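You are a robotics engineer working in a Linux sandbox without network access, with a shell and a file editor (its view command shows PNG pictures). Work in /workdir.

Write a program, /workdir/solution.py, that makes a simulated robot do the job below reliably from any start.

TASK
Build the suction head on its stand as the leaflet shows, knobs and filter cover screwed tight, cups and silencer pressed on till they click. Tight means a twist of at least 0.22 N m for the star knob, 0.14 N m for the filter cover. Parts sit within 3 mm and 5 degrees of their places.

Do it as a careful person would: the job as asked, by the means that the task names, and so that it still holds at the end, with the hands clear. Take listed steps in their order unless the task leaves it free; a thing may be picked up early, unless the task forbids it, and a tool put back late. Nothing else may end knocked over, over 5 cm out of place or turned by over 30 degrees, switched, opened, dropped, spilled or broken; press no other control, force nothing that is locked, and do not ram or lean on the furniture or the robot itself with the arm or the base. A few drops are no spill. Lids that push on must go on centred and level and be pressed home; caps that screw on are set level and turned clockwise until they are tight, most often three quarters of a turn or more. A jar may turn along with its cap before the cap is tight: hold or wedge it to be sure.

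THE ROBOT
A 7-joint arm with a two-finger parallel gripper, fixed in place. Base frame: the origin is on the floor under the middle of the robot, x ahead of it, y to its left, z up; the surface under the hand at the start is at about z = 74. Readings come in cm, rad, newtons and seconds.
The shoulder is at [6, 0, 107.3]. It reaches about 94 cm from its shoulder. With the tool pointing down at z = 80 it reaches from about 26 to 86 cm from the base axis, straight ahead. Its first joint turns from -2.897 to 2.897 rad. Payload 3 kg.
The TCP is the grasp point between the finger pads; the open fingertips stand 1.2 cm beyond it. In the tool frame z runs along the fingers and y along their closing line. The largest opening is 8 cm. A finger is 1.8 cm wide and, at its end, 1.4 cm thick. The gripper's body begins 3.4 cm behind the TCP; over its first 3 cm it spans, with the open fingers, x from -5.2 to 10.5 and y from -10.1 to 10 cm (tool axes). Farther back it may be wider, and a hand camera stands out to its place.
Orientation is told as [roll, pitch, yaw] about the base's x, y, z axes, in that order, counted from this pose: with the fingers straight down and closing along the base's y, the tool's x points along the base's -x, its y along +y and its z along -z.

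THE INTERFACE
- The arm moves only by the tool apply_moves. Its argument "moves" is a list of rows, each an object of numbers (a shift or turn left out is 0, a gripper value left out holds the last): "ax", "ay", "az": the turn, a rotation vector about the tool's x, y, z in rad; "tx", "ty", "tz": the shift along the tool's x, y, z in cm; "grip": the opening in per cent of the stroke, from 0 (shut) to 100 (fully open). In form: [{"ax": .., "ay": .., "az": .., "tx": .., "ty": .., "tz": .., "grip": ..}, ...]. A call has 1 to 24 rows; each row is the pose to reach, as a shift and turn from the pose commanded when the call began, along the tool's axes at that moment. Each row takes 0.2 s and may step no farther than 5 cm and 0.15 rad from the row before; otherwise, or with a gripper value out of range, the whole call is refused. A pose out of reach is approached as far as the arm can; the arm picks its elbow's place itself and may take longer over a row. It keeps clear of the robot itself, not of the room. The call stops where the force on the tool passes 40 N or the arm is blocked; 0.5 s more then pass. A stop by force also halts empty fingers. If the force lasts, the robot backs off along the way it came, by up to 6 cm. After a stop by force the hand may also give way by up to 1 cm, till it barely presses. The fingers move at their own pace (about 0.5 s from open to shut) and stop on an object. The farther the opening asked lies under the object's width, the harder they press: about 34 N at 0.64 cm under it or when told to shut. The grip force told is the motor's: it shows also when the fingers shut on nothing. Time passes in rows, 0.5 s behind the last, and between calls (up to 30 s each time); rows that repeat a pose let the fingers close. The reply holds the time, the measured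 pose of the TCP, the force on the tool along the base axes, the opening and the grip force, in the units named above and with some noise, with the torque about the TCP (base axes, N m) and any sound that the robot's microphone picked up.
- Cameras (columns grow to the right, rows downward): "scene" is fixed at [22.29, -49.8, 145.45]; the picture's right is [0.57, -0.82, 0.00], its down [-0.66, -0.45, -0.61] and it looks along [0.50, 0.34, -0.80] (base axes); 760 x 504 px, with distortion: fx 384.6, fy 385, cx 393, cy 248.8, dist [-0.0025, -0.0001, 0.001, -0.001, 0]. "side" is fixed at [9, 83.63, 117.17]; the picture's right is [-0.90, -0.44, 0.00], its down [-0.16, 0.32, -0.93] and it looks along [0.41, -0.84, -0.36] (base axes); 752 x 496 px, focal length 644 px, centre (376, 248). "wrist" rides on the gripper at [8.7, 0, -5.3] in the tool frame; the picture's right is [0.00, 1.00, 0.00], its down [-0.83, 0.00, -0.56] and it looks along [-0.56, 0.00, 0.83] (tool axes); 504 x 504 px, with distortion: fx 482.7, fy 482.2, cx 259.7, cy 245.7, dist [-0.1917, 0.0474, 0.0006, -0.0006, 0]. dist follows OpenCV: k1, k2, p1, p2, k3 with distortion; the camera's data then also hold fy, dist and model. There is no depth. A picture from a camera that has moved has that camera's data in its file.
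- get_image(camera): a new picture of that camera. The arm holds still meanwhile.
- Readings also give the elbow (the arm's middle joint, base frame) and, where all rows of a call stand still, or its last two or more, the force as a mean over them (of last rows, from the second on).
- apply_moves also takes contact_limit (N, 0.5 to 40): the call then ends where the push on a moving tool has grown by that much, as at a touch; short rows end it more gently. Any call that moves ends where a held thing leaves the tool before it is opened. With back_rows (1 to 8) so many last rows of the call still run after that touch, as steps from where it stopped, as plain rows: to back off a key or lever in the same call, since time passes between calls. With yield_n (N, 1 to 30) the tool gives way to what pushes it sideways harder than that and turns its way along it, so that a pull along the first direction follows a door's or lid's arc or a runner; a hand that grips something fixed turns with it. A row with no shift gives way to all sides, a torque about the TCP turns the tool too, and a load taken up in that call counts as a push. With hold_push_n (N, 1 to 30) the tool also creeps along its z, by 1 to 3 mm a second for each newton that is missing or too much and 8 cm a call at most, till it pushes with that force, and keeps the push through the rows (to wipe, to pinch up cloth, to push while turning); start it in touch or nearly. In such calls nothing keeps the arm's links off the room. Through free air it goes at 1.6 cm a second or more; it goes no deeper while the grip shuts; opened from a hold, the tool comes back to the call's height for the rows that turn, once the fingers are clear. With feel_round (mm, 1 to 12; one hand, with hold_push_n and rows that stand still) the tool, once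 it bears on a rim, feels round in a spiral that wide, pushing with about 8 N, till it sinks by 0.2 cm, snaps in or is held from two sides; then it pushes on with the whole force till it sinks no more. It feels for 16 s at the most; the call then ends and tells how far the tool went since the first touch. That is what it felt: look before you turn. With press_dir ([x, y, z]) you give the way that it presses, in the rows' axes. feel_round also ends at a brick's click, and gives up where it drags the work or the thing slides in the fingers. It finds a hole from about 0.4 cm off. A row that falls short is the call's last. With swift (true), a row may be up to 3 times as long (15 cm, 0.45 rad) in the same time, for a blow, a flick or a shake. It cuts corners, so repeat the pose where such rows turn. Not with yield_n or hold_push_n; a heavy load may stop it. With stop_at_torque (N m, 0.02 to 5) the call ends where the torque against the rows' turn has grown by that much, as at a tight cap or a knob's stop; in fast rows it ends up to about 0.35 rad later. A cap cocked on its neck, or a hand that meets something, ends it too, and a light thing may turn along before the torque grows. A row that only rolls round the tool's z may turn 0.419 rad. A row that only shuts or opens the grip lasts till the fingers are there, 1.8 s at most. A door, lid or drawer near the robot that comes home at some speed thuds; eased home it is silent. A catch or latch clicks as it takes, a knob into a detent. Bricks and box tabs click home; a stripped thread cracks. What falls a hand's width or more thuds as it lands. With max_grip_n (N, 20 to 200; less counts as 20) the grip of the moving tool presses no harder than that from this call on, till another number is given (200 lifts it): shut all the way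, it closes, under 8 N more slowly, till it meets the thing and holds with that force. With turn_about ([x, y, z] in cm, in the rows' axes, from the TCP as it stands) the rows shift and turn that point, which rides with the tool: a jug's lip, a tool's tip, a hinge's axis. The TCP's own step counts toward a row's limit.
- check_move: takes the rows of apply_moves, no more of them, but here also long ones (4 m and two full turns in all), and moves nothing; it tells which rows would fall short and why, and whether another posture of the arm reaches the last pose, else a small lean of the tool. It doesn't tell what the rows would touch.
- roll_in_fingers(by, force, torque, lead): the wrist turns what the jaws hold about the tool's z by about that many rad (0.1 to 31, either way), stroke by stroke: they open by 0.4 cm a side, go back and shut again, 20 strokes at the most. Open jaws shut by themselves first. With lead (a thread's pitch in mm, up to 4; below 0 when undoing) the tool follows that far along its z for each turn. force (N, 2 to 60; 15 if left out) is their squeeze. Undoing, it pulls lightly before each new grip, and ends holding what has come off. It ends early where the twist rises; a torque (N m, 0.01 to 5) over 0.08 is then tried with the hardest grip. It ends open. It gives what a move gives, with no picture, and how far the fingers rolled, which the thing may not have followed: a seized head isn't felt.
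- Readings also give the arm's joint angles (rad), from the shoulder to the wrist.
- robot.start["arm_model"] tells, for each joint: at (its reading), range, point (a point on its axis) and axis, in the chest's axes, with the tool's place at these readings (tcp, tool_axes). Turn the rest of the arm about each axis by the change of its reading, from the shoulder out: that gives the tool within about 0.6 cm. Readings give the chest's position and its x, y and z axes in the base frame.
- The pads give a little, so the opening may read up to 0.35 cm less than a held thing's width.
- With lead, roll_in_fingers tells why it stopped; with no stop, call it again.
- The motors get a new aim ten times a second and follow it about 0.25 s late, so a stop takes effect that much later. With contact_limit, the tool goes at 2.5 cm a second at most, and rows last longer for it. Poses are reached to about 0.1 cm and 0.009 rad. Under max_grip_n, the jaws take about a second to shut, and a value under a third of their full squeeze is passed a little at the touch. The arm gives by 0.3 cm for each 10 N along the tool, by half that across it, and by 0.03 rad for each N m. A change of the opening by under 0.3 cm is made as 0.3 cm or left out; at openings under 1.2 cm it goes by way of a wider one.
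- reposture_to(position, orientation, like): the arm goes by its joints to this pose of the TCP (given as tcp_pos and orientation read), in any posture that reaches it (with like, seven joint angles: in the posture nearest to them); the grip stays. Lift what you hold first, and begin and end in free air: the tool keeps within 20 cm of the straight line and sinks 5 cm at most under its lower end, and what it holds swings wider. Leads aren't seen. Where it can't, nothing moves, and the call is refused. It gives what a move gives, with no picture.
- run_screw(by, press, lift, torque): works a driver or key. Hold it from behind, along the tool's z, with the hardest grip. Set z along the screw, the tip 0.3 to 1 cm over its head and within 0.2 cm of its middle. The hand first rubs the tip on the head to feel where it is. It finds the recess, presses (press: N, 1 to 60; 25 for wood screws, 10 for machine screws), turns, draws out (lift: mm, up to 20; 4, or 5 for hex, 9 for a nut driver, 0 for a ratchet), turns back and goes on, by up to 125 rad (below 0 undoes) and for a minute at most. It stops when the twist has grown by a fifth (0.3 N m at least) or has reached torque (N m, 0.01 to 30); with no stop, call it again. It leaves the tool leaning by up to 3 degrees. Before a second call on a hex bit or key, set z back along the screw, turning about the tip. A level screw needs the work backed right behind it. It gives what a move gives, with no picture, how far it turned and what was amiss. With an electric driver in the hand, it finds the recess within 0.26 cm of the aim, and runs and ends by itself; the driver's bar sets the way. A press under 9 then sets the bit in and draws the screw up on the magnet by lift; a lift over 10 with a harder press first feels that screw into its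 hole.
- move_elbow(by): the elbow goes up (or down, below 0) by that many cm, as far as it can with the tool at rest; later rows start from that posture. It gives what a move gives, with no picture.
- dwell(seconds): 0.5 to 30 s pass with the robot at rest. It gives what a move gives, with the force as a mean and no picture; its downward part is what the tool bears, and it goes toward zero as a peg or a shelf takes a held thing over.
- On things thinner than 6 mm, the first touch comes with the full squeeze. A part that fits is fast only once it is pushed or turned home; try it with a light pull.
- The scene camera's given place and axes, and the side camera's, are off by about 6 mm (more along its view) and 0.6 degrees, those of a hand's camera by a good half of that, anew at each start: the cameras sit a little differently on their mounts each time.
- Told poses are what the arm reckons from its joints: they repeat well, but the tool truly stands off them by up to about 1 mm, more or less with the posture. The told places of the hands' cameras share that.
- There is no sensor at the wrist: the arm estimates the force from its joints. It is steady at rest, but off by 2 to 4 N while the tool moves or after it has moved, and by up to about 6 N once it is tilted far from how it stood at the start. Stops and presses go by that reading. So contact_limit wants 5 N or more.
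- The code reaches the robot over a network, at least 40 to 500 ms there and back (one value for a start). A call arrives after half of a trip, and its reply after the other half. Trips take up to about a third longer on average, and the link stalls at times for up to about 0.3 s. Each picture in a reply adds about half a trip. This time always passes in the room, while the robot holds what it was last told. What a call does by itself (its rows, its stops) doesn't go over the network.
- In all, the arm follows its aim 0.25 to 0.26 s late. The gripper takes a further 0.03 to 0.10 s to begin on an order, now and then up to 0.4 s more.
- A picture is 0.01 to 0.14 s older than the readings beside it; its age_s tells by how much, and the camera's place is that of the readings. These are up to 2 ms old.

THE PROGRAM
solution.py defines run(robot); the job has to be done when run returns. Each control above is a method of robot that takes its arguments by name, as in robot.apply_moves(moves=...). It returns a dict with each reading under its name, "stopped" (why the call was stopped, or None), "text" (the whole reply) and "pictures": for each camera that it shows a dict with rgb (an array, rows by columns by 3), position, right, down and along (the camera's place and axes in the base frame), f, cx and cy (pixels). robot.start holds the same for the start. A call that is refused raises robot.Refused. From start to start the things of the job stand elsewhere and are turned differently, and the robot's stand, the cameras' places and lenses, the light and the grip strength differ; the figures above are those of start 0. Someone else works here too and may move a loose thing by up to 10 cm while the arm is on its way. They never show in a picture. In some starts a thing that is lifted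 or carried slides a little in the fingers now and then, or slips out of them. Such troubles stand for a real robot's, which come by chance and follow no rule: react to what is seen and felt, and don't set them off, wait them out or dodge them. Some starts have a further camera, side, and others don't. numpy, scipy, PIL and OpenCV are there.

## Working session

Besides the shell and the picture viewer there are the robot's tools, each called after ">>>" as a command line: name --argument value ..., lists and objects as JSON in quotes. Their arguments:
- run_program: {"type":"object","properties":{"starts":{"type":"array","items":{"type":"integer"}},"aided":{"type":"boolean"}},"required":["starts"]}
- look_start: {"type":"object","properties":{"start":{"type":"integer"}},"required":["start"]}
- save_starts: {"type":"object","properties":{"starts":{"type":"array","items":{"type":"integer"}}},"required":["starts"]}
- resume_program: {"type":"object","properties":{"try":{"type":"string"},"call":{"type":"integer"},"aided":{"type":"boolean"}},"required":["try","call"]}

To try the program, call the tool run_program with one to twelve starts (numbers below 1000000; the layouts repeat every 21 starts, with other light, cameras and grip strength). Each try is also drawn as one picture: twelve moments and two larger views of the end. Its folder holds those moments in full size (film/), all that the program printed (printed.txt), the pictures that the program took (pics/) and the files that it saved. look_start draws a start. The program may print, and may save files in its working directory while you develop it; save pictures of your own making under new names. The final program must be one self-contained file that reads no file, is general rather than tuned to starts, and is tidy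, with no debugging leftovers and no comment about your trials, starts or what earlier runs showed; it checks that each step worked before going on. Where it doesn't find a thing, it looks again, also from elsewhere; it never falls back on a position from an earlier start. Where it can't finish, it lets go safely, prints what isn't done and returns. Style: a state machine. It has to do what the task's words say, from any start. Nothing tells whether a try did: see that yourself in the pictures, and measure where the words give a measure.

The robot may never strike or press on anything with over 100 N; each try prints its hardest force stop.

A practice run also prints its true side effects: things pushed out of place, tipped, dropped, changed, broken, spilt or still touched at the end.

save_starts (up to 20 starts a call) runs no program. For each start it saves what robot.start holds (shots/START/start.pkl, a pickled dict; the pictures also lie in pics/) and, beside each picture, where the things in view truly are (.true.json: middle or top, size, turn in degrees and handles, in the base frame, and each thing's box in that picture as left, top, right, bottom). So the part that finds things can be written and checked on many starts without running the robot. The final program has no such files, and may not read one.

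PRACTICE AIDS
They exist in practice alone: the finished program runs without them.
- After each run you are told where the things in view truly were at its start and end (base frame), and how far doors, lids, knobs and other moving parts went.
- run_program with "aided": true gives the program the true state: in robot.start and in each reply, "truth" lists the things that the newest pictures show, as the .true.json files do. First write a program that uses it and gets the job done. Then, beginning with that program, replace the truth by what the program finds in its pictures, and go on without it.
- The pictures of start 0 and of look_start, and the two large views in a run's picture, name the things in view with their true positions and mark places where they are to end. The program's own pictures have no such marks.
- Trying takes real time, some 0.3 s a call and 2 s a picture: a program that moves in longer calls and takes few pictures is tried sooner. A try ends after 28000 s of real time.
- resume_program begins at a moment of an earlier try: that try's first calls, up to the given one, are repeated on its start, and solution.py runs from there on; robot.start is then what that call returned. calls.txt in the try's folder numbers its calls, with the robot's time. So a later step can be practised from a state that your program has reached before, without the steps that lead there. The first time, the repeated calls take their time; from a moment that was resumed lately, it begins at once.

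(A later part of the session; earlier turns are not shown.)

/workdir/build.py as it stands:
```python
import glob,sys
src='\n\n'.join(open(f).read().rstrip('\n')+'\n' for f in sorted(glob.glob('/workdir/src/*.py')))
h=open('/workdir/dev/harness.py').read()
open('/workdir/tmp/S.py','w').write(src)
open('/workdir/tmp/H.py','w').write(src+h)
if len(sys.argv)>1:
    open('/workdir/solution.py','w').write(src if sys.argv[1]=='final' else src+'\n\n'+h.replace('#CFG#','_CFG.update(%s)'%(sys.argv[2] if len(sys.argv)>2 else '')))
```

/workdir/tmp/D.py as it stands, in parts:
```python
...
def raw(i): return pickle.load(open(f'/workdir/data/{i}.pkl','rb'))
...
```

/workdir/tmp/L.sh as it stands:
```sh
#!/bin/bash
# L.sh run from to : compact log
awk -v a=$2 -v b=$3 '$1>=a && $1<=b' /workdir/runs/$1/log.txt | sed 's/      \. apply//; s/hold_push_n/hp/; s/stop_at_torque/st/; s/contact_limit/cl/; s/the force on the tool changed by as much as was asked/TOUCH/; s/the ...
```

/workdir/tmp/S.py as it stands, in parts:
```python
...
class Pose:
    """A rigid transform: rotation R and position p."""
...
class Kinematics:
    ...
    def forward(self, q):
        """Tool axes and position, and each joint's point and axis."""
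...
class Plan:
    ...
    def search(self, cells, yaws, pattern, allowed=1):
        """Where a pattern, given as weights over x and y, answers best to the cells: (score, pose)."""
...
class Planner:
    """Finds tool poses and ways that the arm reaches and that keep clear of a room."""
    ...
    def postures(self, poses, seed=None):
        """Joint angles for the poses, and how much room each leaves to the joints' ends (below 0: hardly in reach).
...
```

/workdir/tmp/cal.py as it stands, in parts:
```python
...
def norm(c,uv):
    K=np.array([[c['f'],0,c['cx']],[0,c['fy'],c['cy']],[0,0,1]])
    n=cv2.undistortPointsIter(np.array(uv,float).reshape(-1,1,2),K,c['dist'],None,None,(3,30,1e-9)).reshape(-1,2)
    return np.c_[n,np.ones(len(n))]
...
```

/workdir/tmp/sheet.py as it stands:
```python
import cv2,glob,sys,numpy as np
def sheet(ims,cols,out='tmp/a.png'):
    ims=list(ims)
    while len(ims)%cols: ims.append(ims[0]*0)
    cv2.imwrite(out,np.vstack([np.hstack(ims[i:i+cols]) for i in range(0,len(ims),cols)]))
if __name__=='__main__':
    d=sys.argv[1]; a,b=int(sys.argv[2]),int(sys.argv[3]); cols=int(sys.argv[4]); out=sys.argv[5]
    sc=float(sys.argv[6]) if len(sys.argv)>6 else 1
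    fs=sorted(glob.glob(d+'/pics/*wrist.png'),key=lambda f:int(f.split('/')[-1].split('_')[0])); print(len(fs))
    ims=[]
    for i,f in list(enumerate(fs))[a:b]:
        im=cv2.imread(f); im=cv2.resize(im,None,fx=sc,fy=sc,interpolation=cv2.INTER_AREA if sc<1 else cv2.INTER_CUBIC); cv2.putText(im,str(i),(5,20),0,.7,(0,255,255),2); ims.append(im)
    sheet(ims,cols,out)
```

```bash
cd /workdir; bash tmp/L.sh 034_start146 66 215 | grep -E ">>|!!!|study|TOUCH|passed|relocated" ; echo; bash tmp/L.sh 034_start146 204 213; echo; bash tmp/L.sh 034_start146 466 473 q; echo; bash tmp/L.sh 034_start146 215 1270 | grep -E ">>|!!!|study|passed" | cut -c1-170
```

```text
 83 study 35 views 30s trays 2 doubts 5 20 of 20 cup [39.77 36.78 75.48] t60; silencer [ 31.61 -29.58 75.18] t180; collar [35.51 25.84 75.07] t90; ejector [ 54.59 -14.33 75.11] t90; spring [63.44 13.11 74.73] t90
 83 >> cup [45.78 6.87 75.35] t0 to table 0 yaw/lean [-0.18 -0.3 ] open 5.4 slant 0.00 skew -0.00 at [-5.14 10.88 1.35]
 85 relocated 0.84 cup [45.83 6.84 75.35] t0 moved [ 0.04 -0.03 0. ] 
 95 11 {'cl': 5.0} [48.18 44.08 76.82] F [1. 0. 1.] Mz -0.08 w 2.57 g 31 row 11: TOUCH
 98 relocated 0.84 cup [48.19 44.13 75.35] t0 moved [0.03 0.07 0. ] 
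 98 >> spring [40.44 -6.93 75.31] t0 to table 0 yaw/lean [-0.26 0.15] open 2.9 slant 0.00 skew 0.00 at [-10.47 -2.92 1.3 ]
 100 relocated 0.80 spring [40.63 -6.92 75.31] t0 moved [ 0.19 0.01 -0. ] 
 110 11 {'cl': 5.0} [ 54.88 -27.66 76.07] F [1. 0. 0.] Mz -0.13 w 1.40 g 32 row 11: TOUCH
 113 relocated 0.77 spring [ 54.69 -27.66 75.3 ] t0 moved [-0.19 0. -0. ] 
 113 >> cross arm [ 54.47 -19.22 77.09] t0 to table 0 yaw/lean [-0.03 0. ] open 2.4 slant 0.00 skew -0.00 at [ 3.56 -15.21 3.09]
 115 relocated 0.72 cross arm [ 54.49 -19.19 77.1 ] t0 moved [0.02 0.03 0. ] 
 125 11 {'cl': 5.0} [45.52 48.16 78.36] F [-1. 0. -0.] Mz -0.14 w 0.97 g 31 row 11: TOUCH
 128 relocated 0.72 cross arm [39.76 45.25 77.08] t0 moved [-0.01 0.06 0. ] 
 128 >> ejector [ 54.59 -14.33 75.11] t90 to DRAG [ 3.92 -6.97 0. ] yaw/lean [-0.39 0.85] open 0.0 slant 0.42 skew -0.92 at [ 3.67 -10.32 1.1 ]
 130 relocated 0.81 ejector [ 54.65 -14.33 75.11] t90 moved [ 0.06 0. -0. ] 
 134 11 {'cl': 7.0} [ 55.37 -14.97 78.61] F [-0. -1. -3.] Mz -0.52 w 0.00 g 24 row 8: TOUCH
 134 !!! reach_in Setback('the fingers met something on the way to the ejector') 
 181 study 23 views 20s trays 2 doubts 5 20 of 20 cup [39.74 36.77 75.48] t60; silencer [ 31.6 -29.58 75.18] t180; collar [35.5 25.89 75.07] t90; ejector [ 54.57 -14.32 75.1 ] t90; spring [63.47 13.18 74.73] t90
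 202 study 33 views 14s trays 2 doubts 5 20 of 20 cup [39.79 36.79 75.48] t60; silencer [ 31.63 -29.54 75.18] t180; collar [35.51 25.88 75.08] t90; ejector [ 54.58 -14.31 75.11] t90; spring [63.45 13.11 74.73] t90
 202 >> ejector [ 54.58 -14.31 75.11] t90 to DRAG [ 4. -6.93 0. ] yaw/lean [-0.39 0.85] open 0.0 slant 0.42 skew -0.91 at [ 3.67 -10.29 1.1 ]
 204 relocated 0.81 ejector [ 54.66 -14.32 75.11] t90 moved [ 0.08 -0.01 -0. ] 
 210 23 {'hp': 5.0} [ 56.33 -17.23 77.52] F [-2. 0. 1.] Mz -0.22 w 0.00 g 0 row 10: the force on the tool passed its limit at 40 N (the readings are from after the stop)
 211 !!! drag Setback('the ejector has stuck') 

 204 relocated 0.81 ejector [ 54.66 -14.32 75.11] t90 moved [ 0.08 -0.01 -0. ] 
 204 REACH_IN 
 205 1 [ 57.88 -15.93 84.59] F [-1. 1. 0.] Mz -0.19 w 0.00 g 24 
 206 8 {'cl': 7.0} [ 56.33 -15.33 80.97] F [-1. -1. 0.] Mz -0.46 w 0.00 g 25 
 207 14 {'cl': 7.0} [ 55.59 -15.05 79.12] F [-0. -1. 1.] Mz -0.38 w 0.00 g 24 
 208 11 {'cl': 7.0} [ 54.94 -14.76 77.76] F [-0. 0. 1.] Mz -0.28 w 0.00 g 24 
 208 DRAG 
 209 8 {'hp': 5.0} [ 55. -14.79 77.6 ] F [-1. 1. 5.] Mz -0.31 w 0.00 g 24 
 210 23 {'hp': 5.0} [ 56.33 -17.23 77.52] F [-2. 0. 1.] Mz -0.22 w 0.00 g 0 row 10: the force on the tool passed its limit at 40 N (the readings are from after the stop)
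 211 1 [ 56.34 -17.22 78.12] F [-1. -0. 0.] Mz -0.46 w 0.00 g 0 
 211 !!! drag Setback('the ejector has stuck') 
 211 RECOVER 
 212 6 [ 59.17 -18.39 84.87] F [-3. 0. -1.] Mz -0.25 w 0.00 g 0 
 212 SURVEY 
 213 13 [ 35.76 -50.38 107.08] F [ 1. -0. 0.] Mz 0.01 w 8.00 g 0 

 466 2 [50.85 -1.46 84.68] F [-2. 4. 1.] Mz 0.34 w 3.55 g 31 q [-2.1 -0.3 2.2 2.5 0.5 0.5 -3.3] 
 467 2 [50.85 -1.45 84.68] F [-2. 3. 1.] Mz 0.55 w 3.55 g 31 q [-2.1 -0.3 2.2 2.5 0.5 0.5 -3.3] 
 468 1 [50.92 -1.53 84.68] F [-0. 2. 1.] Mz -0.05 w 4.76 g 0 q [-2.1 -0.3 2.2 2.5 0.6 0.5 -3.3] 
 468 CHECK_SCREW 
 469 4 [50.97 -1.5 89.57] F [1. 1. 0.] Mz -0.17 w 4.76 g 0 q [-1.8 -0.1 1.8 2.6 0.2 0.6 -3. ] 
 469 CHOOSE cpu 243 mem 337
 469 >> silencer [ 31.62 -29.53 75.18] t180 to table 90 yaw/lean [-1.15 0.92] open 3.2 slant 0.00 skew 0.00 at [-19.28 -25.53 1.18]
 469 APPROACH 
 470 24 [ 45.8 -27.32 87.55] F [0. 0. 2.] Mz -0.15 w 3.24 g 0 q [-2.9 -0.9 2. 1.9 0.9 1.7 -1.3] 
 471 12 [ 42.18 -30.17 84.59] F [1. 2. 1.] Mz 0.11 w 3.24 g 0 q [-2.9 -1.7 1.6 1.8 1.4 2.3 -1.2] 
 471 !!! approach Setback('the arm fell short (None)') 
 471 RECOVER 
 472 5 [ 42.31 -30.26 107.03] F [ 0. -2. 1.] Mz -0.23 w 3.24 g 0 q [-2.9 -1. 1.5 1.7 0.8 2.3 -1. ] 
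 473 . repos 0 {'position': [40.669130421266175, -29.086454420881935, 117.0], 'orientation': [0.0, 0.0, -0.6208528783157883], 'like': [-0.6984153851941522, -0.3397976305719599, -3.7717711125482845e-05, 2.1768675099352084
 473 SURVEY 

 258 study 23 views 18s trays 2 doubts 5 20 of 20 cup [39.77 36.75 75.48] t60; silencer [ 31.58 -29.58 75.18] t180; collar [35.54 25.84 75.07] t90; ejector [ 55.44 -16.87
 279 study 33 views 14s trays 2 doubts 5 20 of 20 cup [39.77 36.79 75.48] t60; silencer [ 31.62 -29.53 75.18] t180; collar [35.51 25.83 75.08] t90; ejector [ 55.42 -16.87
 279 >> ejector [ 55.42 -16.87 75.11] t90 to table 90 yaw/lean [-1.79 0.6 ] open 3.6 slant 0.00 skew 0.00 at [ 4.51 -12.85 1.1 ]
 295 >> spring [47.85 -7.88 76.31] t0 to table 0 yaw/lean [ 0.1 -0.31] open 2.8 slant 0.13 skew -0.18 at [-3.07 -3.87 2.3 ]
 310 >> ejector [ 56.51 -21.62 75.1 ] t90 to table 0 yaw/lean [ 2.62 -0.3 ] open 3.0 slant 0.00 skew -0.00 at [ 5.6 -17.61 1.1 ]
 327 >> ejector [ 37.04 -18.9 76.09] t0 to seat yaw/lean [1.33 0. ] open 3.6 slant 0.00 skew 0.00 at [-13.87 -14.9 2.08]
 348 >> filter element [ 48.8 -31.65 75.51] t0 to seat yaw/lean [-1.65 0. ] open 3.4 slant 0.00 skew -0.00 at [ -2.1 -27.64 1.51]
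 367 >> filter cover [ 41.66 -25.75 76.14] t0 to seat yaw/lean [-0.52 0. ] open 5.3 slant 0.00 skew 0.00 at [ -9.25 -21.74 2.13]
 469 >> silencer [ 31.62 -29.53 75.18] t180 to table 90 yaw/lean [-1.15 0.92] open 3.2 slant 0.00 skew 0.00 at [-19.28 -25.53 1.18]
 471 !!! approach Setback('the arm fell short (None)') 
 519 study 23 views 15s trays 2 doubts 4 17 of 17 cup [39.74 36.75 75.48] t60; silencer [ 31.6 -29.58 75.18] t180; collar [35.47 25.87 75.07] t90; spring [63.45 13.18 74.
 536 study 31 views 11s trays 2 doubts 4 17 of 17 cup [39.78 36.77 75.48] t60; silencer [ 31.62 -29.56 75.18] t180; collar [35.5 25.83 75.08] t90; spring [63.45 13.11 74.
 536 >> silencer [ 31.62 -29.56 75.18] t180 to table 90 yaw/lean [-1.12 0.92] open 3.2 slant 0.00 skew 0.00 at [-19.28 -25.56 1.18]
 552 >> silencer [ 39.68 -22.66 74.9 ] t90 to table 0 yaw/lean [ 2.09 -0.42] open 3.2 slant 0.00 skew -0.00 at [-11.23 -18.66 0.89]
 569 >> silencer [ 39.67 -23.73 75.18] t0 to seat yaw/lean [-0.05 0. ] open 3.2 slant 0.00 skew 0.00 at [-11.24 -19.72 1.18]
 593 >> cross arm [ 68.3 -34.36 77.08] t0 to seat yaw/lean [-1.92 0. ] open 2.4 slant 0.00 skew -0.00 at [ 17.4 -30.34 3.08]
 613 >> cross arm [39.77 45.31 77.09] t0 to seat yaw/lean [-2.8 0. ] open 2.4 slant 0.00 skew 0.00 at [-11.18 49.31 3.08]
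 635 >> star knob [ 33.52 -51.67 75.23] t0 to seat yaw/lean [-1.13 0. ] open 4.9 slant 0.00 skew -0.00 at [-17.37 -47.67 1.23]
 765 >> star knob [ 45.03 -56.56 75.23] t0 to seat yaw/lean [-1.04 0. ] open 4.9 slant 0.00 skew 0.00 at [ -5.86 -52.55 1.23]
 859 >> spring [ 48.8 -24.42 75.31] t0 to seat yaw/lean [1.1 0. ] open 2.9 slant 0.00 skew -0.00 at [ -2.1 -20.41 1.3 ]
 879 >> spring [ 54.64 -27.69 75.31] t0 to seat yaw/lean [-0.45 0. ] open 2.9 slant 0.00 skew 0.00 at [ 3.73 -23.67 1.3 ]
 887 !!! grasp Setback('the fingers did not get the spring right') 
 934 study 23 views 6s trays 2 doubts 4 11 of 11 cup [39.74 36.75 75.48] t60; collar [35.48 25.87 75.08] t90; spring [63.39 13.11 74.73] t90
 951 study 31 views 5s trays 2 doubts 3 11 of 11 cup [39.79 36.77 75.48] t60; collar [35.52 25.86 75.08] t90; spring [63.45 13.11 74.73] t90
 951 >> spring [ 62.83 -28. 75.3 ] t0 to seat yaw/lean [0.2 0. ] open 2.9 slant 0.00 skew -0.00 at [ 11.93 -23.97 1.3 ]
 971 >> spring [66.24 27.65 75.3 ] t0 to seat yaw/lean [0.51 0. ] open 2.9 slant 0.00 skew 0.00 at [15.3 31.67 1.3 ]
 991 >> collar [65.52 12.56 74.5 ] t0 to table 0 yaw/lean [0.03 0. ] open 3.5 slant 0.00 skew 0.00 at [14.59 16.58 0.5 ]
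```

```bash
cd /workdir; cat > tmp/z8.py <<'E'
import glob,re,numpy as np
rows=[]
for f in sorted(glob.glob('/workdir/runs/03[1-9]*/log.txt')):
    q=None; L=open(f).read().splitlines()
    for i,l in enumerate(L):
        m=re.search(r' q \[([^]]*)\]',l)
        if m and ' apply ' in l: q=np.array(m[1].split(),float)
        if ' CHOOSE' in l and q is not None:
            short=any('fell short' in k for k in L[i:i+14])
            rows.append((abs(q[2]),abs(q[0]),short,f.split('/')[-2],l.split()[0],q))
print(len(rows)); 
for t in (0.8,1.0,1.2,1.5): print(t,sum(r[0]>t for r in rows),sum(r[0]>t and r[2] for r in rows))
for r in sorted(rows,key=lambda r:-r[0])[:25]: print(r[2:])
E
python3 tmp/z8.py; grep -h "fell short" runs/03[1-9]*/log.txt | wc -l; grep -l "repos" runs/03[1-9]*/log.txt
```

```text
1312
0.8 87 1
1.0 28 1
1.2 19 1
1.5 8 1
(False, '033_start126', '573', array([ 1.8, -0.4, -2. ,  2.3, -0.5,  0.8,  0.3]))
(False, '034_start146', '310', array([-2.6, -0.8,  1.9,  2.2,  1.1,  1.2, -2.9]))
(False, '034_start146', '327', array([-2.9, -1.4,  1.9,  2.7,  2.1,  2.4,  0.3]))
(True, '034_start146', '469', array([-1.8, -0.1,  1.8,  2.6,  0.2,  0.6, -3. ]))
(False, '032_start113', '784', array([-0.3,  1.3,  1.6,  2.1, -1.3,  1.4,  0.8]))
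(False, '033_start126', '531', array([ 1.7, -0.9, -1.6,  2.5, -1.1,  1. , -1.7]))
(False, '034_start146', '348', array([-1.8, -1.4,  1.6,  2.4,  1.4,  1.5, -0.8]))
(False, '034_start146', '367', array([-1.6, -1.3,  1.6,  2.4,  1.4,  1.4, -0.8]))
(False, '032_start113', '824', array([-0.7,  1.1,  1.5,  2.2, -1.3,  1.2,  0.9]))
(False, '032_start113', '829', array([-0.7,  1.1,  1.5,  2.1, -1.2,  1.3,  0.6]))
(False, '034_start146', '386', array([-1.6, -1.2,  1.5,  2.4,  1.3,  1.3, -0.9]))
(False, '032_start113', '764', array([ 0. ,  1.3,  1.4,  1.1, -1.1,  1.8,  0.4]))
(False, '032_start113', '804', array([ 0. ,  1.3,  1.4,  1.5, -1.2,  1.4,  0.5]))
(False, '032_start113', '874', array([-0.3,  1. ,  1.4,  2.1, -1.1,  1.2,  0.8]))
(False, '032_start113', '879', array([-0.3,  0.9,  1.4,  2.1, -1. ,  1.2,  0.8]))
(False, '032_start113', '849', array([-0.2,  1.1,  1.3,  1.6, -1.1,  1.3,  0.6]))
(False, '032_start113', '854', array([-0.2,  1.1,  1.3,  1.5, -1.1,  1.3,  0.4]))
(False, '032_start114', '571', array([ 2.3,  0.2, -1.3,  2.5,  0.1,  0.7, -0.9]))
(False, '033_start126', '551', array([ 1. , -0.3, -1.3,  2.6, -0.4,  0.9,  0.3]))
(False, '031_start104', '138', array([-1.4,  1.4,  1.2,  1.4, -0.8,  1.7, -2.2]))
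(False, '034_start137', '160', array([ 1.2,  0.5, -1.2,  2.3,  0.5,  0.8, -1.2]))
(False, '031_start110', '306', array([-0. ,  0.7,  1.1,  2.1, -0.8,  0.9, -2.4]))
(False, '032_start113', '894', array([ 0.5,  1.1,  1.1,  1.9, -1.7,  0.7,  1. ]))
(False, '032_start113', '914', array([ 0.1,  1. ,  1.1,  1.6, -0.9,  1.2,  0.6]))
(False, '032_start113', '919', array([ 0.1,  1. ,  1.1,  1.6, -0.9,  1.2,  0.6]))
3
runs/031_start104/log.txt
runs/033_start125/log.txt
runs/034_start146/log.txt
```

```bash
cd /workdir/tmp; cat > z9.py <<'E'
from D import *
import glob,re
class A: pass
a=A(); a.robot=A(); a.robot.start=raw(1)['start']; pl=Planner(a)
rows=[]
for f in sorted(glob.glob('/workdir/runs/03[1-9]*/log.txt')):
    q=None; L=open(f).read().splitlines()
    for i,l in enumerate(L):
        m=re.search(r' q \[([^]]*)\]',l)
        if m and ' apply ' in l: q=np.array(m[1].split(),float)
        if ' CHOOSE' in l and q is not None: rows.append((f.split('/')[-2],l.split()[0],q))
Q=np.array([r[2] for r in rows]); R,p,pts,ax=pl.kinematics.forward(Q)
E_,ease=pl.postures([Pose(a,b) for a,b in zip(R,p)])
_,_,pe,_=pl.kinematics.forward(E_)
d=np.abs(E_-Q).max(1); de=np.linalg.norm(pts[:,3]-pe[:,3],axis=1)
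print(len(d),(d>1.2).sum(),(de>15).sum(),(de>25).sum())
for i in np.argsort(-d)[:45]: print(rows[i][:2],Q[i],'d %.1f elbow off %.0f z %.0f ease %.2f lean %.2f'%(d[i],de[i],pts[i,3,2],ease[i],np.arccos(-R[i,2,2])))
print('lowest elbows',np.sort(pts[:,3,2])[:10])
E
python3 z9.py
```

```text
1312 31 28 10
('033_start126', '573') [ 1.8 -0.4 -2.   2.3 -0.5  0.8  0.3] d 2.0 elbow off 11 z 135 ease 0.61 lean 0.06
('034_start146', '310') [-2.6 -0.8  1.9  2.2  1.1  1.2 -2.9] d 1.9 elbow off 22 z 127 ease 0.66 lean 0.28
('034_start146', '469') [-1.8 -0.1  1.8  2.6  0.2  0.6 -3. ] d 1.8 elbow off 3 z 139 ease 0.33 lean 0.07
('034_start146', '327') [-2.9 -1.4  1.9  2.7  2.1  2.4  0.3] d 1.7 elbow off 42 z 110 ease 0.27 lean 1.16
('031_start103', '710') [-0.7  0.4  0.9  2.7 -0.3 -0.1 -0.7] d 1.7 elbow off 10 z 134 ease 0.39 lean 0.44
('032_start113', '894') [ 0.5  1.1  1.1  1.9 -1.7  0.7  1. ] d 1.6 elbow off 25 z 118 ease 0.44 lean 0.48
('034_start146', '348') [-1.8 -1.4  1.6  2.4  1.4  1.5 -0.8] d 1.6 elbow off 40 z 112 ease 0.41 lean 0.11
('033_start126', '531') [ 1.7 -0.9 -1.6  2.5 -1.1  1.  -1.7] d 1.6 elbow off 28 z 127 ease 0.34 lean 0.05
('034_start146', '367') [-1.6 -1.3  1.6  2.4  1.4  1.4 -0.8] d 1.6 elbow off 37 z 116 ease 0.42 lean 0.05
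('032_start114', '716') [ 1.3  0.8 -0.9  2.2  2.   1.3  0.6] d 1.6 elbow off 27 z 126 ease 0.77 lean 0.95
('034_start146', '386') [-1.6 -1.2  1.5  2.4  1.3  1.3 -0.9] d 1.6 elbow off 35 z 119 ease 0.42 lean 0.06
('032_start113', '784') [-0.3  1.3  1.6  2.1 -1.3  1.4  0.8] d 1.6 elbow off 34 z 116 ease 0.73 lean 0.06
('032_start113', '824') [-0.7  1.1  1.5  2.2 -1.3  1.2  0.9] d 1.5 elbow off 31 z 121 ease 0.63 lean 0.09
('032_start113', '829') [-0.7  1.1  1.5  2.1 -1.2  1.3  0.6] d 1.5 elbow off 29 z 121 ease 0.74 lean 0.02
('031_start104', '106') [-0.3  0.9  1.   2.1 -1.3  0.6  0.6] d 1.4 elbow off 21 z 123 ease 0.61 lean 0.25
('032_start113', '879') [-0.3  0.9  1.4  2.1 -1.   1.2  0.8] d 1.4 elbow off 24 z 126 ease 0.76 lean 0.08
('032_start113', '874') [-0.3  1.   1.4  2.1 -1.1  1.2  0.8] d 1.4 elbow off 27 z 123 ease 0.75 lean 0.04
('032_start113', '764') [ 0.   1.3  1.4  1.1 -1.1  1.8  0.4] d 1.4 elbow off 15 z 114 ease 0.57 lean 0.30
('032_start113', '804') [ 0.   1.3  1.4  1.5 -1.2  1.4  0.5] d 1.4 elbow off 23 z 114 ease 0.95 lean 0.09
('033_start125', '94') [-0.2  0.7  0.9  2.2 -1.1  0.4  0.5] d 1.3 elbow off 16 z 128 ease 0.59 lean 0.30
('033_start128', '612') [-0.7  0.6  0.9  2.5  0.  -0.1 -1. ] d 1.3 elbow off 9 z 130 ease 0.51 lean 0.56
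('032_start114', '97') [ 1.6  0.2 -0.3  2.6  1.4  0.  -1.2] d 1.3 elbow off 6 z 137 ease 0.16 lean 0.36
('032_start113', '849') [-0.2  1.1  1.3  1.6 -1.1  1.3  0.6] d 1.3 elbow off 21 z 120 ease 1.04 lean 0.02
('032_start113', '854') [-0.2  1.1  1.3  1.5 -1.1  1.3  0.4] d 1.3 elbow off 20 z 120 ease 1.01 lean 0.07
('033_start126', '551') [ 1.  -0.3 -1.3  2.6 -0.4  0.9  0.3] d 1.3 elbow off 9 z 138 ease 0.32 lean 0.23
('033_start125', '818') [ 0.2  0.3 -1.   2.6  1.4  0.7 -2.5] d 1.3 elbow off 9 z 136 ease 0.31 lean 0.48
('032_start114', '571') [ 2.3  0.2 -1.3  2.5  0.1  0.7 -0.9] d 1.3 elbow off 6 z 138 ease 0.44 lean 0.17
('034_start146', '1131') [ 0.3  0.3 -1.   2.6  1.4  0.8 -2.5] d 1.3 elbow off 9 z 136 ease 0.32 lean 0.56
('031_start104', '947') [ 0.3  0.3 -1.   2.6  1.4  0.8 -2.5] d 1.3 elbow off 9 z 136 ease 0.32 lean 0.56
('034_start146', '98') [-0.1  0.7  0.8  2.2 -1.1  0.4  0.5] d 1.2 elbow off 15 z 128 ease 0.58 lean 0.24
('033_start124', '627') [-0.6  0.4  0.9  2.7  0.1 -0.1 -1. ] d 1.2 elbow off 8 z 134 ease 0.39 lean 0.41
('031_start107', '597') [-0.7  0.6  0.9  2.5  0.1 -0.1 -1.1] d 1.2 elbow off 8 z 130 ease 0.50 lean 0.55
('034_start137', '160') [ 1.2  0.5 -1.2  2.3  0.5  0.8 -1.2] d 1.2 elbow off 14 z 134 ease 0.62 lean 0.14
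('031_start104', '138') [-1.4  1.4  1.2  1.4 -0.8  1.7 -2.2] d 1.1 elbow off 20 z 110 ease 0.70 lean 0.69
('033_start123', '102') [ 0.1  0.3  0.1  2.4  2.   0.1 -2.3] d 1.1 elbow off 15 z 135 ease 0.04 lean 0.50
('031_start110', '306') [-0.   0.7  1.1  2.1 -0.8  0.9 -2.4] d 1.1 elbow off 17 z 129 ease 0.56 lean 0.04
('034_start137', '217') [ 1.6  0.5 -1.1  2.1  0.5  1.  -0.2] d 1.1 elbow off 12 z 133 ease 0.81 lean 0.13
('032_start113', '914') [ 0.1  1.   1.1  1.6 -0.9  1.2  0.6] d 1.1 elbow off 18 z 121 ease 0.97 lean 0.06
('032_start113', '919') [ 0.1  1.   1.1  1.6 -0.9  1.2  0.6] d 1.1 elbow off 18 z 121 ease 0.97 lean 0.06
('034_start149', '482') [-0.7  0.6  0.9  2.5  0.2 -0.1 -1.1] d 1.1 elbow off 7 z 130 ease 0.49 lean 0.55
('034_start137', '179') [ 1.5  0.6 -1.1  2.2  0.7  0.8 -0.6] d 1.1 elbow off 16 z 131 ease 0.70 lean 0.05
('034_start137', '198') [ 1.6  0.4 -1.   2.3  0.7  0.5 -0.5] d 1.0 elbow off 11 z 135 ease 0.59 lean 0.21
('031_start110', '192') [ 0.2  0.5  0.7  2.6 -1.7  1.4 -0.3] d 1.0 elbow off 14 z 132 ease 0.34 lean 1.11
('033_start125', '125') [-1.3  1.2  1.1  1.4 -0.6  1.6 -2.3] d 1.0 elbow off 16 z 115 ease 0.72 lean 0.62
('031_start104', '121') [ 0.   0.8  1.   1.9 -0.9  1.   0.9] d 1.0 elbow off 17 z 126 ease 0.98 lean 0.08
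lowest elbows [107.8  109.73 110.04 111.06 111.06 111.06 111.06 111.06 111.06 111.1 ]
```

```bash
cd /workdir; grep -il "crack" runs/03*/log.txt; python3 build.py final; cp solution.py tmp/final_035.py; wc -l solution.py; awk 'length>120' solution.py; python3 -m pyflakes solution.py 2>&1 | head; grep -nE "open\(|pickle|truth|aided|np\.load|imread|imwrite|_CFG|TODO|debug|trial|earlier|start [0-9]" solution.py; grep -n "print(" solution.py; python3 - <<'E'
import ast,re,collections
src=open('/workdir/solution.py').read(); t=ast.parse(src)
names=[n.name for n in ast.walk(t) if isinstance(n,(ast.FunctionDef,ast.ClassDef))]
names+=[x.id for n in t.body if isinstance(n,ast.Assign) for tt in n.targets for x in ast.walk(tt) if isinstance(x,ast.Name)]
print('unused:',[n for n in set(names) if len(re.findall(r'\b'+n+r'\b',src))<2])
import importlib.util; s=importlib.util.spec_from_file_location('s','/workdir/solution.py'); m=importlib.util.module_from_spec(s); s.loader.exec_module(m); print(m.run)
E
```

```text
2416 solution.py
python3.13: No module named pyflakes
1936:                print(f"Setback in {state.__name__}: {trouble}")
1942:        print("Not done: " + ", ".join(undone) if undone else "The suction head is built.")
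unused: ['__call__', '__matmul__']
<function run at 0x7fa95c9aaca0>
```

>>> run_program --starts '[5001,5002,5003,5004,5005,5006,5007,5008,5009]'

```text
start 5001: the program ran to its end; ended at 1637 s after 896 calls; force stops 0; side effects: none; picture: runs/035_start5001/film.png
truly, at the start (base frame, cm): cross arm middle [52.3, 31.4, 77.1], turned -57.0 degrees; plunger spring middle [41.2, 57.8, 75.3], turned -118.0 degrees; brass collar middle [24.4, 45.4, 74.5], turned 89.0 degrees; plunger spring middle [41.3, 34.7, 74.7], turned -38.0 degrees; brass collar middle [1.4, 67.7, 74.5], turned -117.0 degrees; cross arm middle [62.5, 29.8, 77.1], turned -30.0 degrees; plunger spring middle [30.0, 67.3, 76.3], turned -149.0 degrees; brass collar middle [17.0, 46.3, 74.5], turned 35.0 degrees; plunger spring middle [28.6, 35.4, 75.3], turned 76.0 degrees; brass collar middle [14.0, 52.8, 74.5], turned -65.0 degrees; filter element middle [53.0, 6.2, 75.5], turned 20.0 degrees; vacuum ejector middle [72.6, 29.6, 76.1], turned 22.0 degrees; star knob middle [42.5, 20.0, 75.2], turned -8.0 degrees; bellows cup middle [21.2, 57.0, 76.3], turned -146.0 degrees; bellows cup middle [50.0, 56.5, 75.3], turned 26.0 degrees; star knob middle [50.9, 16.8, 75.2], turned 16.0 degrees
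truly, at the end (base frame, cm): cross arm middle [35.7, 50.6, 84.1], turned -45.0 degrees; plunger spring middle [44.5, 32.5, 83.9], turned -134.0 degrees; brass collar middle [44.5, 32.6, 85.7], turned 106.0 degrees; plunger spring middle [53.7, 41.7, 83.9], turned 82.0 degrees; brass collar middle [40.3, 55.2, 85.7], turned -45.0 degrees; cross arm middle [49.2, 37.1, 84.1], turned -46.0 degrees; plunger spring middle [40.4, 55.2, 83.9], turned 122.0 degrees; brass collar middle [53.8, 41.7, 85.7], turned 4.0 degrees; plunger spring middle [31.1, 46.1, 83.9], turned 76.0 degrees; brass collar middle [31.1, 46.0, 85.7], turned -83.0 degrees; filter element middle [40.6, 45.7, 83.3], turned 69.0 degrees; vacuum ejector middle [44.9, 41.4, 83.1], turned 52.0 degrees; star knob middle [49.1, 37.1, 83.4], turned -55.0 degrees; bellows cup middle [53.8, 41.7, 87.6], turned 152.0 degrees; bellows cup middle [44.5, 32.6, 87.6], turned -110.0 degrees; star knob middle [35.7, 50.6, 83.4], turned 34.0 degrees
Setback in grasp: the collar has slipped out
Setback in carry: the collar has slipped out
The suction head is built.

start 5002: the program ran to its end; ended at 2134 s after 1152 calls; force stops 0; side effects: none; picture: runs/035_start5002/film.png
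truly, at the start (base frame, cm): cross arm middle [59.4, 31.2, 77.1], turned -45.0 degrees; plunger spring middle [22.4, 76.4, 75.3], turned 150.0 degrees; brass collar middle [16.8, 74.3, 74.5], turned -24.0 degrees; plunger spring middle [11.6, 48.2, 75.3], turned -141.0 degrees; brass collar middle [59.3, 48.4, 74.5], turned 118.0 degrees; cross arm middle [58.3, 19.4, 77.1], turned 139.0 degrees; plunger spring middle [37.9, 52.3, 75.3], turned 174.0 degrees; brass collar middle [13.5, 60.7, 75.5], turned -16.0 degrees; plunger spring middle [33.3, 35.7, 75.3], turned 67.0 degrees; brass collar middle [17.5, 54.7, 75.5], turned -129.0 degrees; filter element middle [65.3, 44.0, 75.5], turned -100.0 degrees; vacuum ejector middle [69.1, 26.9, 75.1], turned -138.0 degrees; star knob middle [41.4, 17.8, 75.2], turned -64.0 degrees; bellows cup middle [26.2, 38.5, 75.3], turned 84.0 degrees; bellows cup middle [16.3, 43.9, 75.3], turned -58.0 degrees; star knob middle [39.1, 29.8, 75.2], turned -66.0 degrees
truly, at the end (base frame, cm): cross arm middle [52.7, 33.5, 84.1], turned -45.0 degrees; plunger spring middle [34.6, 42.5, 83.9], turned 75.0 degrees; brass collar middle [34.7, 42.4, 85.7], turned -57.0 degrees; plunger spring middle [57.2, 38.2, 83.9], turned 174.0 degrees; brass collar middle [48.2, 28.9, 85.7], turned 92.0 degrees; cross arm middle [39.3, 47.0, 84.1], turned -45.0 degrees; plunger spring middle [44.0, 51.6, 83.9], turned 9.0 degrees; brass collar middle [57.3, 38.2, 85.7], turned 106.0 degrees; plunger spring middle [48.1, 28.9, 83.9], turned 52.0 degrees; brass collar middle [43.9, 51.6, 85.7], turned -131.0 degrees; filter element middle [44.1, 42.1, 83.3], turned -85.0 degrees; vacuum ejector middle [48.5, 37.8, 83.1], turned 36.0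 degrees; star knob middle [39.2, 47.0, 83.4], turned -70.0 degrees; bellows cup middle [48.1, 28.9, 87.6], turned 41.0 degrees; bellows cup middle [57.2, 38.2, 87.6], turned -104.0 degrees; star knob middle [52.7, 33.6, 83.4], turned -141.0 degrees
Setback in carry: the cross arm has slipped out
Setback in carry: the collar has slipped out
Setback in carry: the collar has slipped out
Setback in grasp: the collar has slipped out
The suction head is built.

start 5003: the program ran to its end; ended at 1658 s after 818 calls; force stops 0; side effects: none; picture: runs/035_start5003/film.png
truly, at the start (base frame, cm): cross arm middle [47.1, 23.3, 77.1], turned 48.0 degrees; plunger spring middle [15.8, 45.3, 75.3], turned 120.0 degrees; brass collar middle [25.8, 51.9, 74.5], turned -70.0 degrees; plunger spring middle [34.2, 33.0, 75.3], turned -25.0 degrees; brass collar middle [19.9, 48.1, 74.5], turned -16.0 degrees; cross arm middle [54.2, 51.3, 77.1], turned 46.0 degrees; plunger spring middle [34.9, 63.1, 75.3], turned -31.0 degrees; brass collar middle [31.8, 59.8, 74.5], turned -163.0 degrees; plunger spring middle [17.7, 77.4, 76.3], turned -41.0 degrees; brass collar middle [18.0, 70.9, 75.5], turned -100.0 degrees; filter element middle [62.7, 11.3, 74.9], turned -35.0 degrees; vacuum ejector middle [75.3, 24.1, 77.1], turned 38.0 degrees; star knob middle [63.1, 36.9, 75.2], turned 175.0 degrees; bellows cup middle [5.4, 56.1, 75.3], turned -64.0 degrees; bellows cup middle [13.5, 82.7, 75.3], turned 43.0 degrees; star knob middle [57.7, 21.4, 76.2], turned 132.0 degrees
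truly, at the end (base frame, cm): cross arm middle [32.2, 54.0, 84.1], turned 135.0 degrees; plunger spring middle [27.6, 49.4, 83.9], turned 121.0 degrees; brass collar middle [50.2, 45.3, 85.7], turned -99.0 degrees; plunger spring middle [50.2, 45.4, 83.9], turned -39.0 degrees; brass collar middle [41.1, 36.0, 85.7], turned -15.0 degrees; cross arm middle [45.6, 40.7, 84.1], turned 136.0 degrees; plunger spring middle [41.1, 36.0, 83.9], turned -92.0 degrees; brass collar middle [27.6, 49.4, 85.7], turned -177.0 degrees; plunger spring middle [36.8, 58.7, 83.9], turned -26.0 degrees; brass collar middle [36.8, 58.7, 85.7], turned -146.0 degrees; filter element middle [37.1, 49.2, 83.3], turned 114.0 degrees; vacuum ejector middle [41.4, 44.9, 83.1], turned -7.0 degrees; star knob middle [45.6, 40.7, 83.4], turned -171.0 degrees; bellows cup middle [41.1, 36.0, 87.6], turned -78.0 degrees; bellows cup middle [50.2, 45.3, 87.6], turned -15.0 degrees; star knob middle [32.2, 54.1, 83.4], turned 151.0 degrees
The suction head is built.

start 5004: the program ran to its end; ended at 2123 s after 1118 calls; force stops 0; side effects: none; picture: runs/035_start5004/film.png
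truly, at the start (base frame, cm): cross arm middle [49.4, 25.3, 77.1], turned -159.0 degrees; plunger spring middle [24.2, 44.6, 75.3], turned -173.0 degrees; brass collar middle [43.4, 76.5, 74.5], turned -147.0 degrees; plunger spring middle [61.4, 52.6, 75.3], turned -96.0 degrees; brass collar middle [30.2, 42.6, 74.5], turned 100.0 degrees; cross arm middle [72.4, 31.9, 77.1], turned -46.0 degrees; plunger spring middle [40.9, 71.3, 75.3], turned -141.0 degrees; brass collar middle [53.3, 61.1, 74.5], turned 125.0 degrees; plunger spring middle [17.1, 49.8, 75.3], turned -30.0 degrees; brass collar middle [28.1, 57.0, 75.5], turned 122.0 degrees; filter element middle [63.1, 36.2, 75.5], turned 157.0 degrees; vacuum ejector middle [55.5, 13.2, 76.1], turned 45.0 degrees; star knob middle [55.8, 47.8, 75.2], turned -130.0 degrees; bellows cup middle [24.4, 62.0, 76.3], turned 55.0 degrees; bellows cup middle [37.2, 34.9, 75.3], turned 119.0 degrees; star knob middle [58.6, 7.9, 75.2], turned -95.0 degrees
truly, at the end (base frame, cm): cross arm middle [56.2, 37.1, 84.1], turned -45.0 degrees; plunger spring middle [60.8, 41.8, 83.9], turned 145.0 degrees; brass collar middle [47.4, 55.1, 85.7], turned -150.0 degrees; plunger spring middle [51.6, 32.5, 83.9], turned -123.0 degrees; brass collar middle [51.6, 32.6, 85.7], turned 85.0 degrees; cross arm middle [42.8, 50.6, 84.1], turned -45.0 degrees; plunger spring middle [38.1, 46.0, 83.9], turned -142.0 degrees; brass collar middle [60.9, 41.7, 85.7], turned 141.0 degrees; plunger spring middle [47.4, 55.1, 83.9], turned -48.0 degrees; brass collar middle [38.2, 46.1, 85.7], turned 165.0 degrees; filter element middle [47.7, 45.7, 83.3], turned -111.0 degrees; vacuum ejector middle [52.0, 41.4, 83.1], turned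 90.0 degrees; star knob middle [56.2, 37.1, 83.4], turned 128.0 degrees; bellows cup middle [60.8, 41.7, 87.6], turned -36.0 degrees; bellows cup middle [51.6, 32.5, 87.6], turned 104.0 degrees; star knob middle [42.8, 50.6, 83.4], turned -88.0 degrees
Setback in carry: the cup has slipped out
Setback in reach_in: the fingers met something on the way to the cup
Setback in reach_in: the fingers met something on the way to the cup
Setback in reach_in: the fingers met something on the way to the cup
The suction head is built.

start 5005: the program ran to its end; ended at 1520 s after 827 calls; force stops 0; side effects: none; picture: runs/035_start5005/film.png
truly, at the start (base frame, cm): cross arm middle [41.7, 13.9, 77.1], turned 0.0 degrees; plunger spring middle [37.5, 10.1, 75.3], turned -62.0 degrees; brass collar middle [50.7, 22.2, 74.5], turned -80.0 degrees; plunger spring middle [59.6, 22.0, 75.3], turned 106.0 degrees; brass collar middle [70.1, 26.9, 74.5], turned 142.0 degrees; cross arm middle [49.5, -3.8, 77.1], turned 34.0 degrees; plunger spring middle [66.5, 7.2, 75.3], turned 87.0 degrees; brass collar middle [80.0, 42.2, 74.5], turned 114.0 degrees; plunger spring middle [80.0, 34.1, 75.3], turned -9.0 degrees; brass collar middle [65.7, 14.7, 74.5], turned 87.0 degrees; filter element middle [60.6, -15.3, 75.5], turned -73.0 degrees; vacuum ejector middle [63.0, -7.1, 76.1], turned -54.0 degrees; star knob middle [71.9, 0.5, 75.2], turned -52.0 degrees; bellows cup middle [57.3, 58.2, 75.3], turned 111.0 degrees; bellows cup middle [48.9, 40.7, 76.3], turned -23.0 degrees; star knob middle [76.5, -26.7, 75.2], turned 67.0 degrees
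truly, at the end (base frame, cm): cross arm middle [56.0, 20.5, 84.1], turned 90.0 degrees; plunger spring middle [62.5, 1.6, 83.9], turned -63.0 degrees; brass collar middle [62.4, 1.6, 85.7], turned -116.0 degrees; plunger spring middle [49.4, 20.4, 83.9], turned 59.0 degrees; brass collar middle [49.5, 20.4, 85.7], turned 157.0 degrees; cross arm middle [56.0, 1.5, 84.1], turned 90.0 degrees; plunger spring middle [49.4, 1.5, 83.9], turned 73.0 degrees; brass collar middle [62.5, 20.4, 85.7], turned -83.0 degrees; plunger spring middle [62.5, 20.5, 83.9], turned 22.0 degrees; brass collar middle [49.4, 1.5, 85.7], turned -1.0 degrees; filter element middle [56.0, 13.5, 83.3], turned 2.0 degrees; vacuum ejector middle [56.0, 7.5, 83.1], turned -54.0 degrees; star knob middle [56.0, 1.5, 83.4], turned -84.0 degrees; bellows cup middle [62.5, 20.5, 87.6], turned 78.0 degrees; bellows cup middle [62.5, 1.6, 87.6], turned -23.0 degrees; star knob middle [56.0, 20.5, 83.4], turned 73.0 degrees
Setback in grasp: the fingers did not get the collar right
The suction head is built.

start 5006: the program ran to its end; ended at 1491 s after 763 calls; force stops 0; side effects: none; picture: runs/035_start5006/film.png
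truly, at the start (base frame, cm): cross arm middle [60.2, 34.1, 77.1], turned -72.0 degrees; plunger spring middle [57.2, 56.3, 75.3], turned -146.0 degrees; brass collar middle [14.8, 51.6, 74.5], turned 80.0 degrees; plunger spring middle [45.4, 57.2, 75.3], turned 126.0 degrees; brass collar middle [23.6, 48.7, 75.1], turned -98.0 degrees; cross arm middle [37.0, 31.1, 77.1], turned 56.0 degrees; plunger spring middle [36.6, 82.9, 75.3], turned -78.0 degrees; brass collar middle [24.0, 41.7, 74.5], turned -49.0 degrees; plunger spring middle [45.4, 34.9, 75.3], turned -60.0 degrees; brass collar middle [28.0, 56.6, 75.5], turned 127.0 degrees; filter element middle [46.3, 23.1, 75.5], turned 81.0 degrees; vacuum ejector middle [50.4, 26.3, 76.1], turned -132.0 degrees; star knob middle [79.4, 30.8, 75.2], turned 127.0 degrees; bellows cup middle [13.4, 75.1, 75.3], turned -176.0 degrees; bellows cup middle [35.7, 48.9, 75.3], turned 67.0 degrees; star knob middle [59.5, 18.7, 75.2], turned 17.0 degrees
truly, at the end (base frame, cm): cross arm middle [42.7, 50.5, 84.1], turned -46.0 degrees; plunger spring middle [38.1, 46.0, 83.9], turned 93.0 degrees; brass collar middle [47.4, 55.0, 85.7], turned 49.0 degrees; plunger spring middle [60.8, 41.7, 83.9], turned 125.0 degrees; brass collar middle [60.8, 41.7, 85.7], turned -117.0 degrees; cross arm middle [56.2, 37.1, 84.1], turned 135.0 degrees; plunger spring middle [47.4, 55.1, 83.9], turned 42.0 degrees; brass collar middle [51.6, 32.5, 85.7], turned -74.0 degrees; plunger spring middle [51.6, 32.6, 83.9], turned -61.0 degrees; brass collar middle [38.1, 46.0, 85.7], turned 156.0 degrees; filter element middle [47.7, 45.6, 83.3], turned 141.0 degrees; vacuum ejector middle [52.0, 41.4, 83.1], turned -117.0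 degrees; star knob middle [42.8, 50.6, 83.4], turned 119.0 degrees; bellows cup middle [38.1, 46.0, 87.6], turned 156.0 degrees; bellows cup middle [60.9, 41.7, 87.6], turned 81.0 degrees; star knob middle [56.2, 37.1, 83.4], turned 8.0 degrees
The suction head is built.

start 5007: the program ran to its end; ended at 1768 s after 810 calls; force stops 0; side effects: none; picture: runs/035_start5007/film.png
truly, at the start (base frame, cm): cross arm middle [48.0, 62.5, 77.1], turned -178.0 degrees; plunger spring middle [-10.8, 60.7, 75.3], turned 171.0 degrees; brass collar middle [-6.3, 34.5, 74.5], turned -177.0 degrees; plunger spring middle [14.3, 43.6, 76.3], turned 91.0 degrees; brass collar middle [19.2, 46.2, 74.5], turned 61.0 degrees; cross arm middle [50.6, 38.9, 77.1], turned 13.0 degrees; plunger spring middle [42.7, 43.4, 75.3], turned 76.0 degrees; brass collar middle [18.6, 67.8, 74.5], turned -109.0 degrees; plunger spring middle [36.5, 38.7, 75.3], turned 130.0 degrees; brass collar middle [2.1, 68.7, 74.5], turned 23.0 degrees; filter element middle [62.1, 65.4, 75.5], turned -158.0 degrees; vacuum ejector middle [71.5, 42.6, 77.1], turned -1.0 degrees; star knob middle [37.5, 64.5, 75.2], turned 18.0 degrees; bellows cup middle [13.6, 31.1, 75.3], turned -86.0 degrees; bellows cup middle [3.8, 32.0, 75.3], turned 43.0 degrees; star knob middle [82.3, 44.1, 75.2], turned 78.0 degrees
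truly, at the end (base frame, cm): cross arm middle [43.5, 51.1, 84.1], turned 180.0 degrees; plunger spring middle [24.6, 44.5, 83.9], turned 129.0 degrees; brass collar middle [24.6, 44.5, 85.7], turned 151.0 degrees; plunger spring middle [43.6, 57.6, 83.9], turned 127.0 degrees; brass collar middle [24.5, 57.4, 85.7], turned 121.0 degrees; cross arm middle [24.5, 50.9, 84.1], turned -180.0 degrees; plunger spring middle [24.5, 57.4, 83.9], turned -52.0 degrees; brass collar middle [43.5, 44.5, 85.7], turned -141.0 degrees; plunger spring middle [43.5, 44.6, 83.9], turned 83.0 degrees; brass collar middle [43.6, 57.6, 85.7], turned -21.0 degrees; filter element middle [31.5, 51.0, 83.3], turned -84.0 degrees; vacuum ejector middle [37.5, 51.0, 83.1], turned 29.0 degrees; star knob middle [43.5, 51.0, 83.4], turned -59.0 degrees; bellows cup middle [43.5, 57.6, 87.6], turned -102.0 degrees; bellows cup middle [24.6, 44.4, 87.6], turned 14.0 degrees; star knob middle [24.5, 51.0, 83.4], turned -73.0 degrees
Setback in park: the spring has slipped out
The suction head is built.

start 5008: the program ran to its end; ended at 1935 s after 996 calls; force stops 3, the hardest at 40 N; side effects: none; picture: runs/035_start5008/film.png
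truly, at the start (base frame, cm): cross arm middle [51.2, -6.3, 77.1], turned -37.0 degrees; plunger spring middle [47.2, 23.9, 75.3], turned -67.0 degrees; brass collar middle [48.2, 48.3, 74.5], turned 102.0 degrees; plunger spring middle [81.0, 12.7, 75.3], turned -14.0 degrees; brass collar middle [76.1, 53.1, 74.5], turned 165.0 degrees; cross arm middle [71.9, -17.3, 77.1], turned -98.0 degrees; plunger spring middle [65.0, 46.8, 74.7], turned 0.0 degrees; brass collar middle [58.2, 19.5, 74.5], turned 7.0 degrees; plunger spring middle [81.4, 26.5, 75.3], turned -95.0 degrees; brass collar middle [74.1, 26.9, 75.5], turned 75.0 degrees; filter element middle [57.2, 8.9, 75.5], turned 36.0 degrees; vacuum ejector middle [86.4, -15.6, 76.1], turned -137.0 degrees; star knob middle [76.9, -6.9, 75.2], turned -42.0 degrees; bellows cup middle [48.1, 37.8, 75.3], turned -63.0 degrees; bellows cup middle [75.9, 33.1, 76.3], turned -139.0 degrees; star knob middle [77.4, -26.9, 75.2], turned 22.0 degrees
truly, at the end (base frame, cm): cross arm middle [66.0, -3.5, 84.1], turned -90.0 degrees; plunger spring middle [72.5, -3.5, 83.9], turned -141.0 degrees; brass collar middle [59.6, 15.6, 85.7], turned 72.0 degrees; plunger spring middle [59.6, -3.6, 83.9], turned -43.0 degrees; brass collar middle [72.5, 15.5, 85.7], turned -38.0 degrees; cross arm middle [66.0, 15.5, 84.1], turned -90.0 degrees; plunger spring middle [72.5, 15.4, 83.9], turned -38.0 degrees; brass collar middle [59.6, -3.5, 85.7], turned -7.0 degrees; plunger spring middle [59.6, 15.6, 83.9], turned -96.0 degrees; brass collar middle [72.6, -3.5, 85.7], turned -23.0 degrees; filter element middle [66.0, 8.5, 83.3], turned 27.0 degrees; vacuum ejector middle [66.0, 2.5, 83.1], turned -137.0 degrees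; star knob middle [66.0, -3.5, 83.4], turned -124.0 degrees; bellows cup middle [72.5, 15.5, 87.6], turned -63.0 degrees; bellows cup middle [59.5, 15.6, 87.6], turned -61.0 degrees; star knob middle [66.0, 15.5, 83.4], turned 19.0 degrees
Setback in grasp: the fingers did not get the filter cover right
Setback in park: the silencer has slipped out
The suction head is built.

start 5009: the program ran to its end; ended at 1699 s after 859 calls; force stops 1, the hardest at 40 N; side effects: none; picture: runs/035_start5009/film.png
truly, at the start (base frame, cm): cross arm middle [84.4, 13.1, 77.1], turned -140.0 degrees; plunger spring middle [34.3, 30.9, 75.3], turned -49.0 degrees; brass collar middle [44.0, 29.2, 74.5], turned 150.0 degrees; plunger spring middle [38.6, 50.0, 76.3], turned -119.0 degrees; brass collar middle [18.8, 46.5, 75.5], turned 52.0 degrees; cross arm middle [68.2, 5.4, 77.1], turned -39.0 degrees; plunger spring middle [35.0, 25.1, 75.3], turned -177.0 degrees; brass collar middle [64.1, 30.2, 74.5], turned 169.0 degrees; plunger spring middle [59.9, 26.4, 76.3], turned 146.0 degrees; brass collar middle [60.3, 34.5, 74.5], turned 70.0 degrees; filter element middle [88.2, -5.1, 75.5], turned -10.0 degrees; vacuum ejector middle [50.4, 12.8, 76.1], turned -96.0 degrees; star knob middle [78.0, -17.1, 75.2], turned 107.0 degrees; bellows cup middle [32.3, 62.4, 76.3], turned 138.0 degrees; bellows cup middle [26.6, 44.9, 76.3], turned 9.0 degrees; star knob middle [74.0, 21.9, 75.2], turned -122.0 degrees
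truly, at the end (base frame, cm): cross arm middle [46.4, 32.9, 84.1], turned 136.0 degrees; plunger spring middle [41.8, 28.3, 83.9], turned -47.0 degrees; brass collar middle [41.8, 28.3, 85.7], turned 72.0 degrees; plunger spring middle [50.9, 37.5, 83.9], turned -133.0 degrees; brass collar middle [64.5, 24.1, 85.7], turned -3.0 degrees; cross arm middle [59.8, 19.5, 84.1], turned -45.0 degrees; plunger spring middle [64.4, 24.1, 83.9], turned -123.0 degrees; brass collar middle [55.2, 14.8, 85.7], turned -49.0 degrees; plunger spring middle [55.2, 14.9, 83.9], turned 142.0 degrees; brass collar middle [50.9, 37.6, 85.7], turned 80.0 degrees; filter element middle [51.2, 27.9, 83.3], turned 15.0 degrees; vacuum ejector middle [55.5, 23.7, 83.1], turned -66.0 degrees; star knob middle [46.3, 32.9, 83.4], turned 121.0 degrees; bellows cup middle [64.4, 24.1, 87.6], turned 88.0 degrees; bellows cup middle [55.2, 14.9, 87.6], turned -8.0 degrees; star knob middle [59.8, 19.4, 83.4], turned 173.0 degrees
The suction head is built.
```

```bash
cd /workdir; cat > tmp/ends.py <<'E'
import sys,glob
from PIL import Image,ImageDraw
ds=sorted(glob.glob('/workdir/runs/%s_*'%sys.argv[1]))
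im=Image.new('RGB',(504*3,504*((len(ds)+2)//3)))
for i,d in enumerate(ds):
    f=sorted(glob.glob(d+'/pics/*_wrist.png'),key=lambda f:int(f.split('/')[-1].split('_')[0]))[-2]
    p=Image.open(f).convert('RGB'); ImageDraw.Draw(p).text((5,5),d.split('start')[-1],fill=(255,0,0)); im.paste(p,(504*(i%3),504*(i//3)))
im.save('/workdir/tmp/a.png')
E
python3 tmp/ends.py 035; head -3 runs/035_start5008/calls.txt | cut -c1-300; grep -n -i "40 N\|limit at" runs/035_start5008/calls.txt runs/035_start5009/calls.txt | cut -c1-260; ls runs/035_start5004
```

```text
1 0.8 s apply_moves
2 0.9 s get_image
3 1.4 s get_image
calls.txt
film
film.png
pics
printed.txt
solution.py
```

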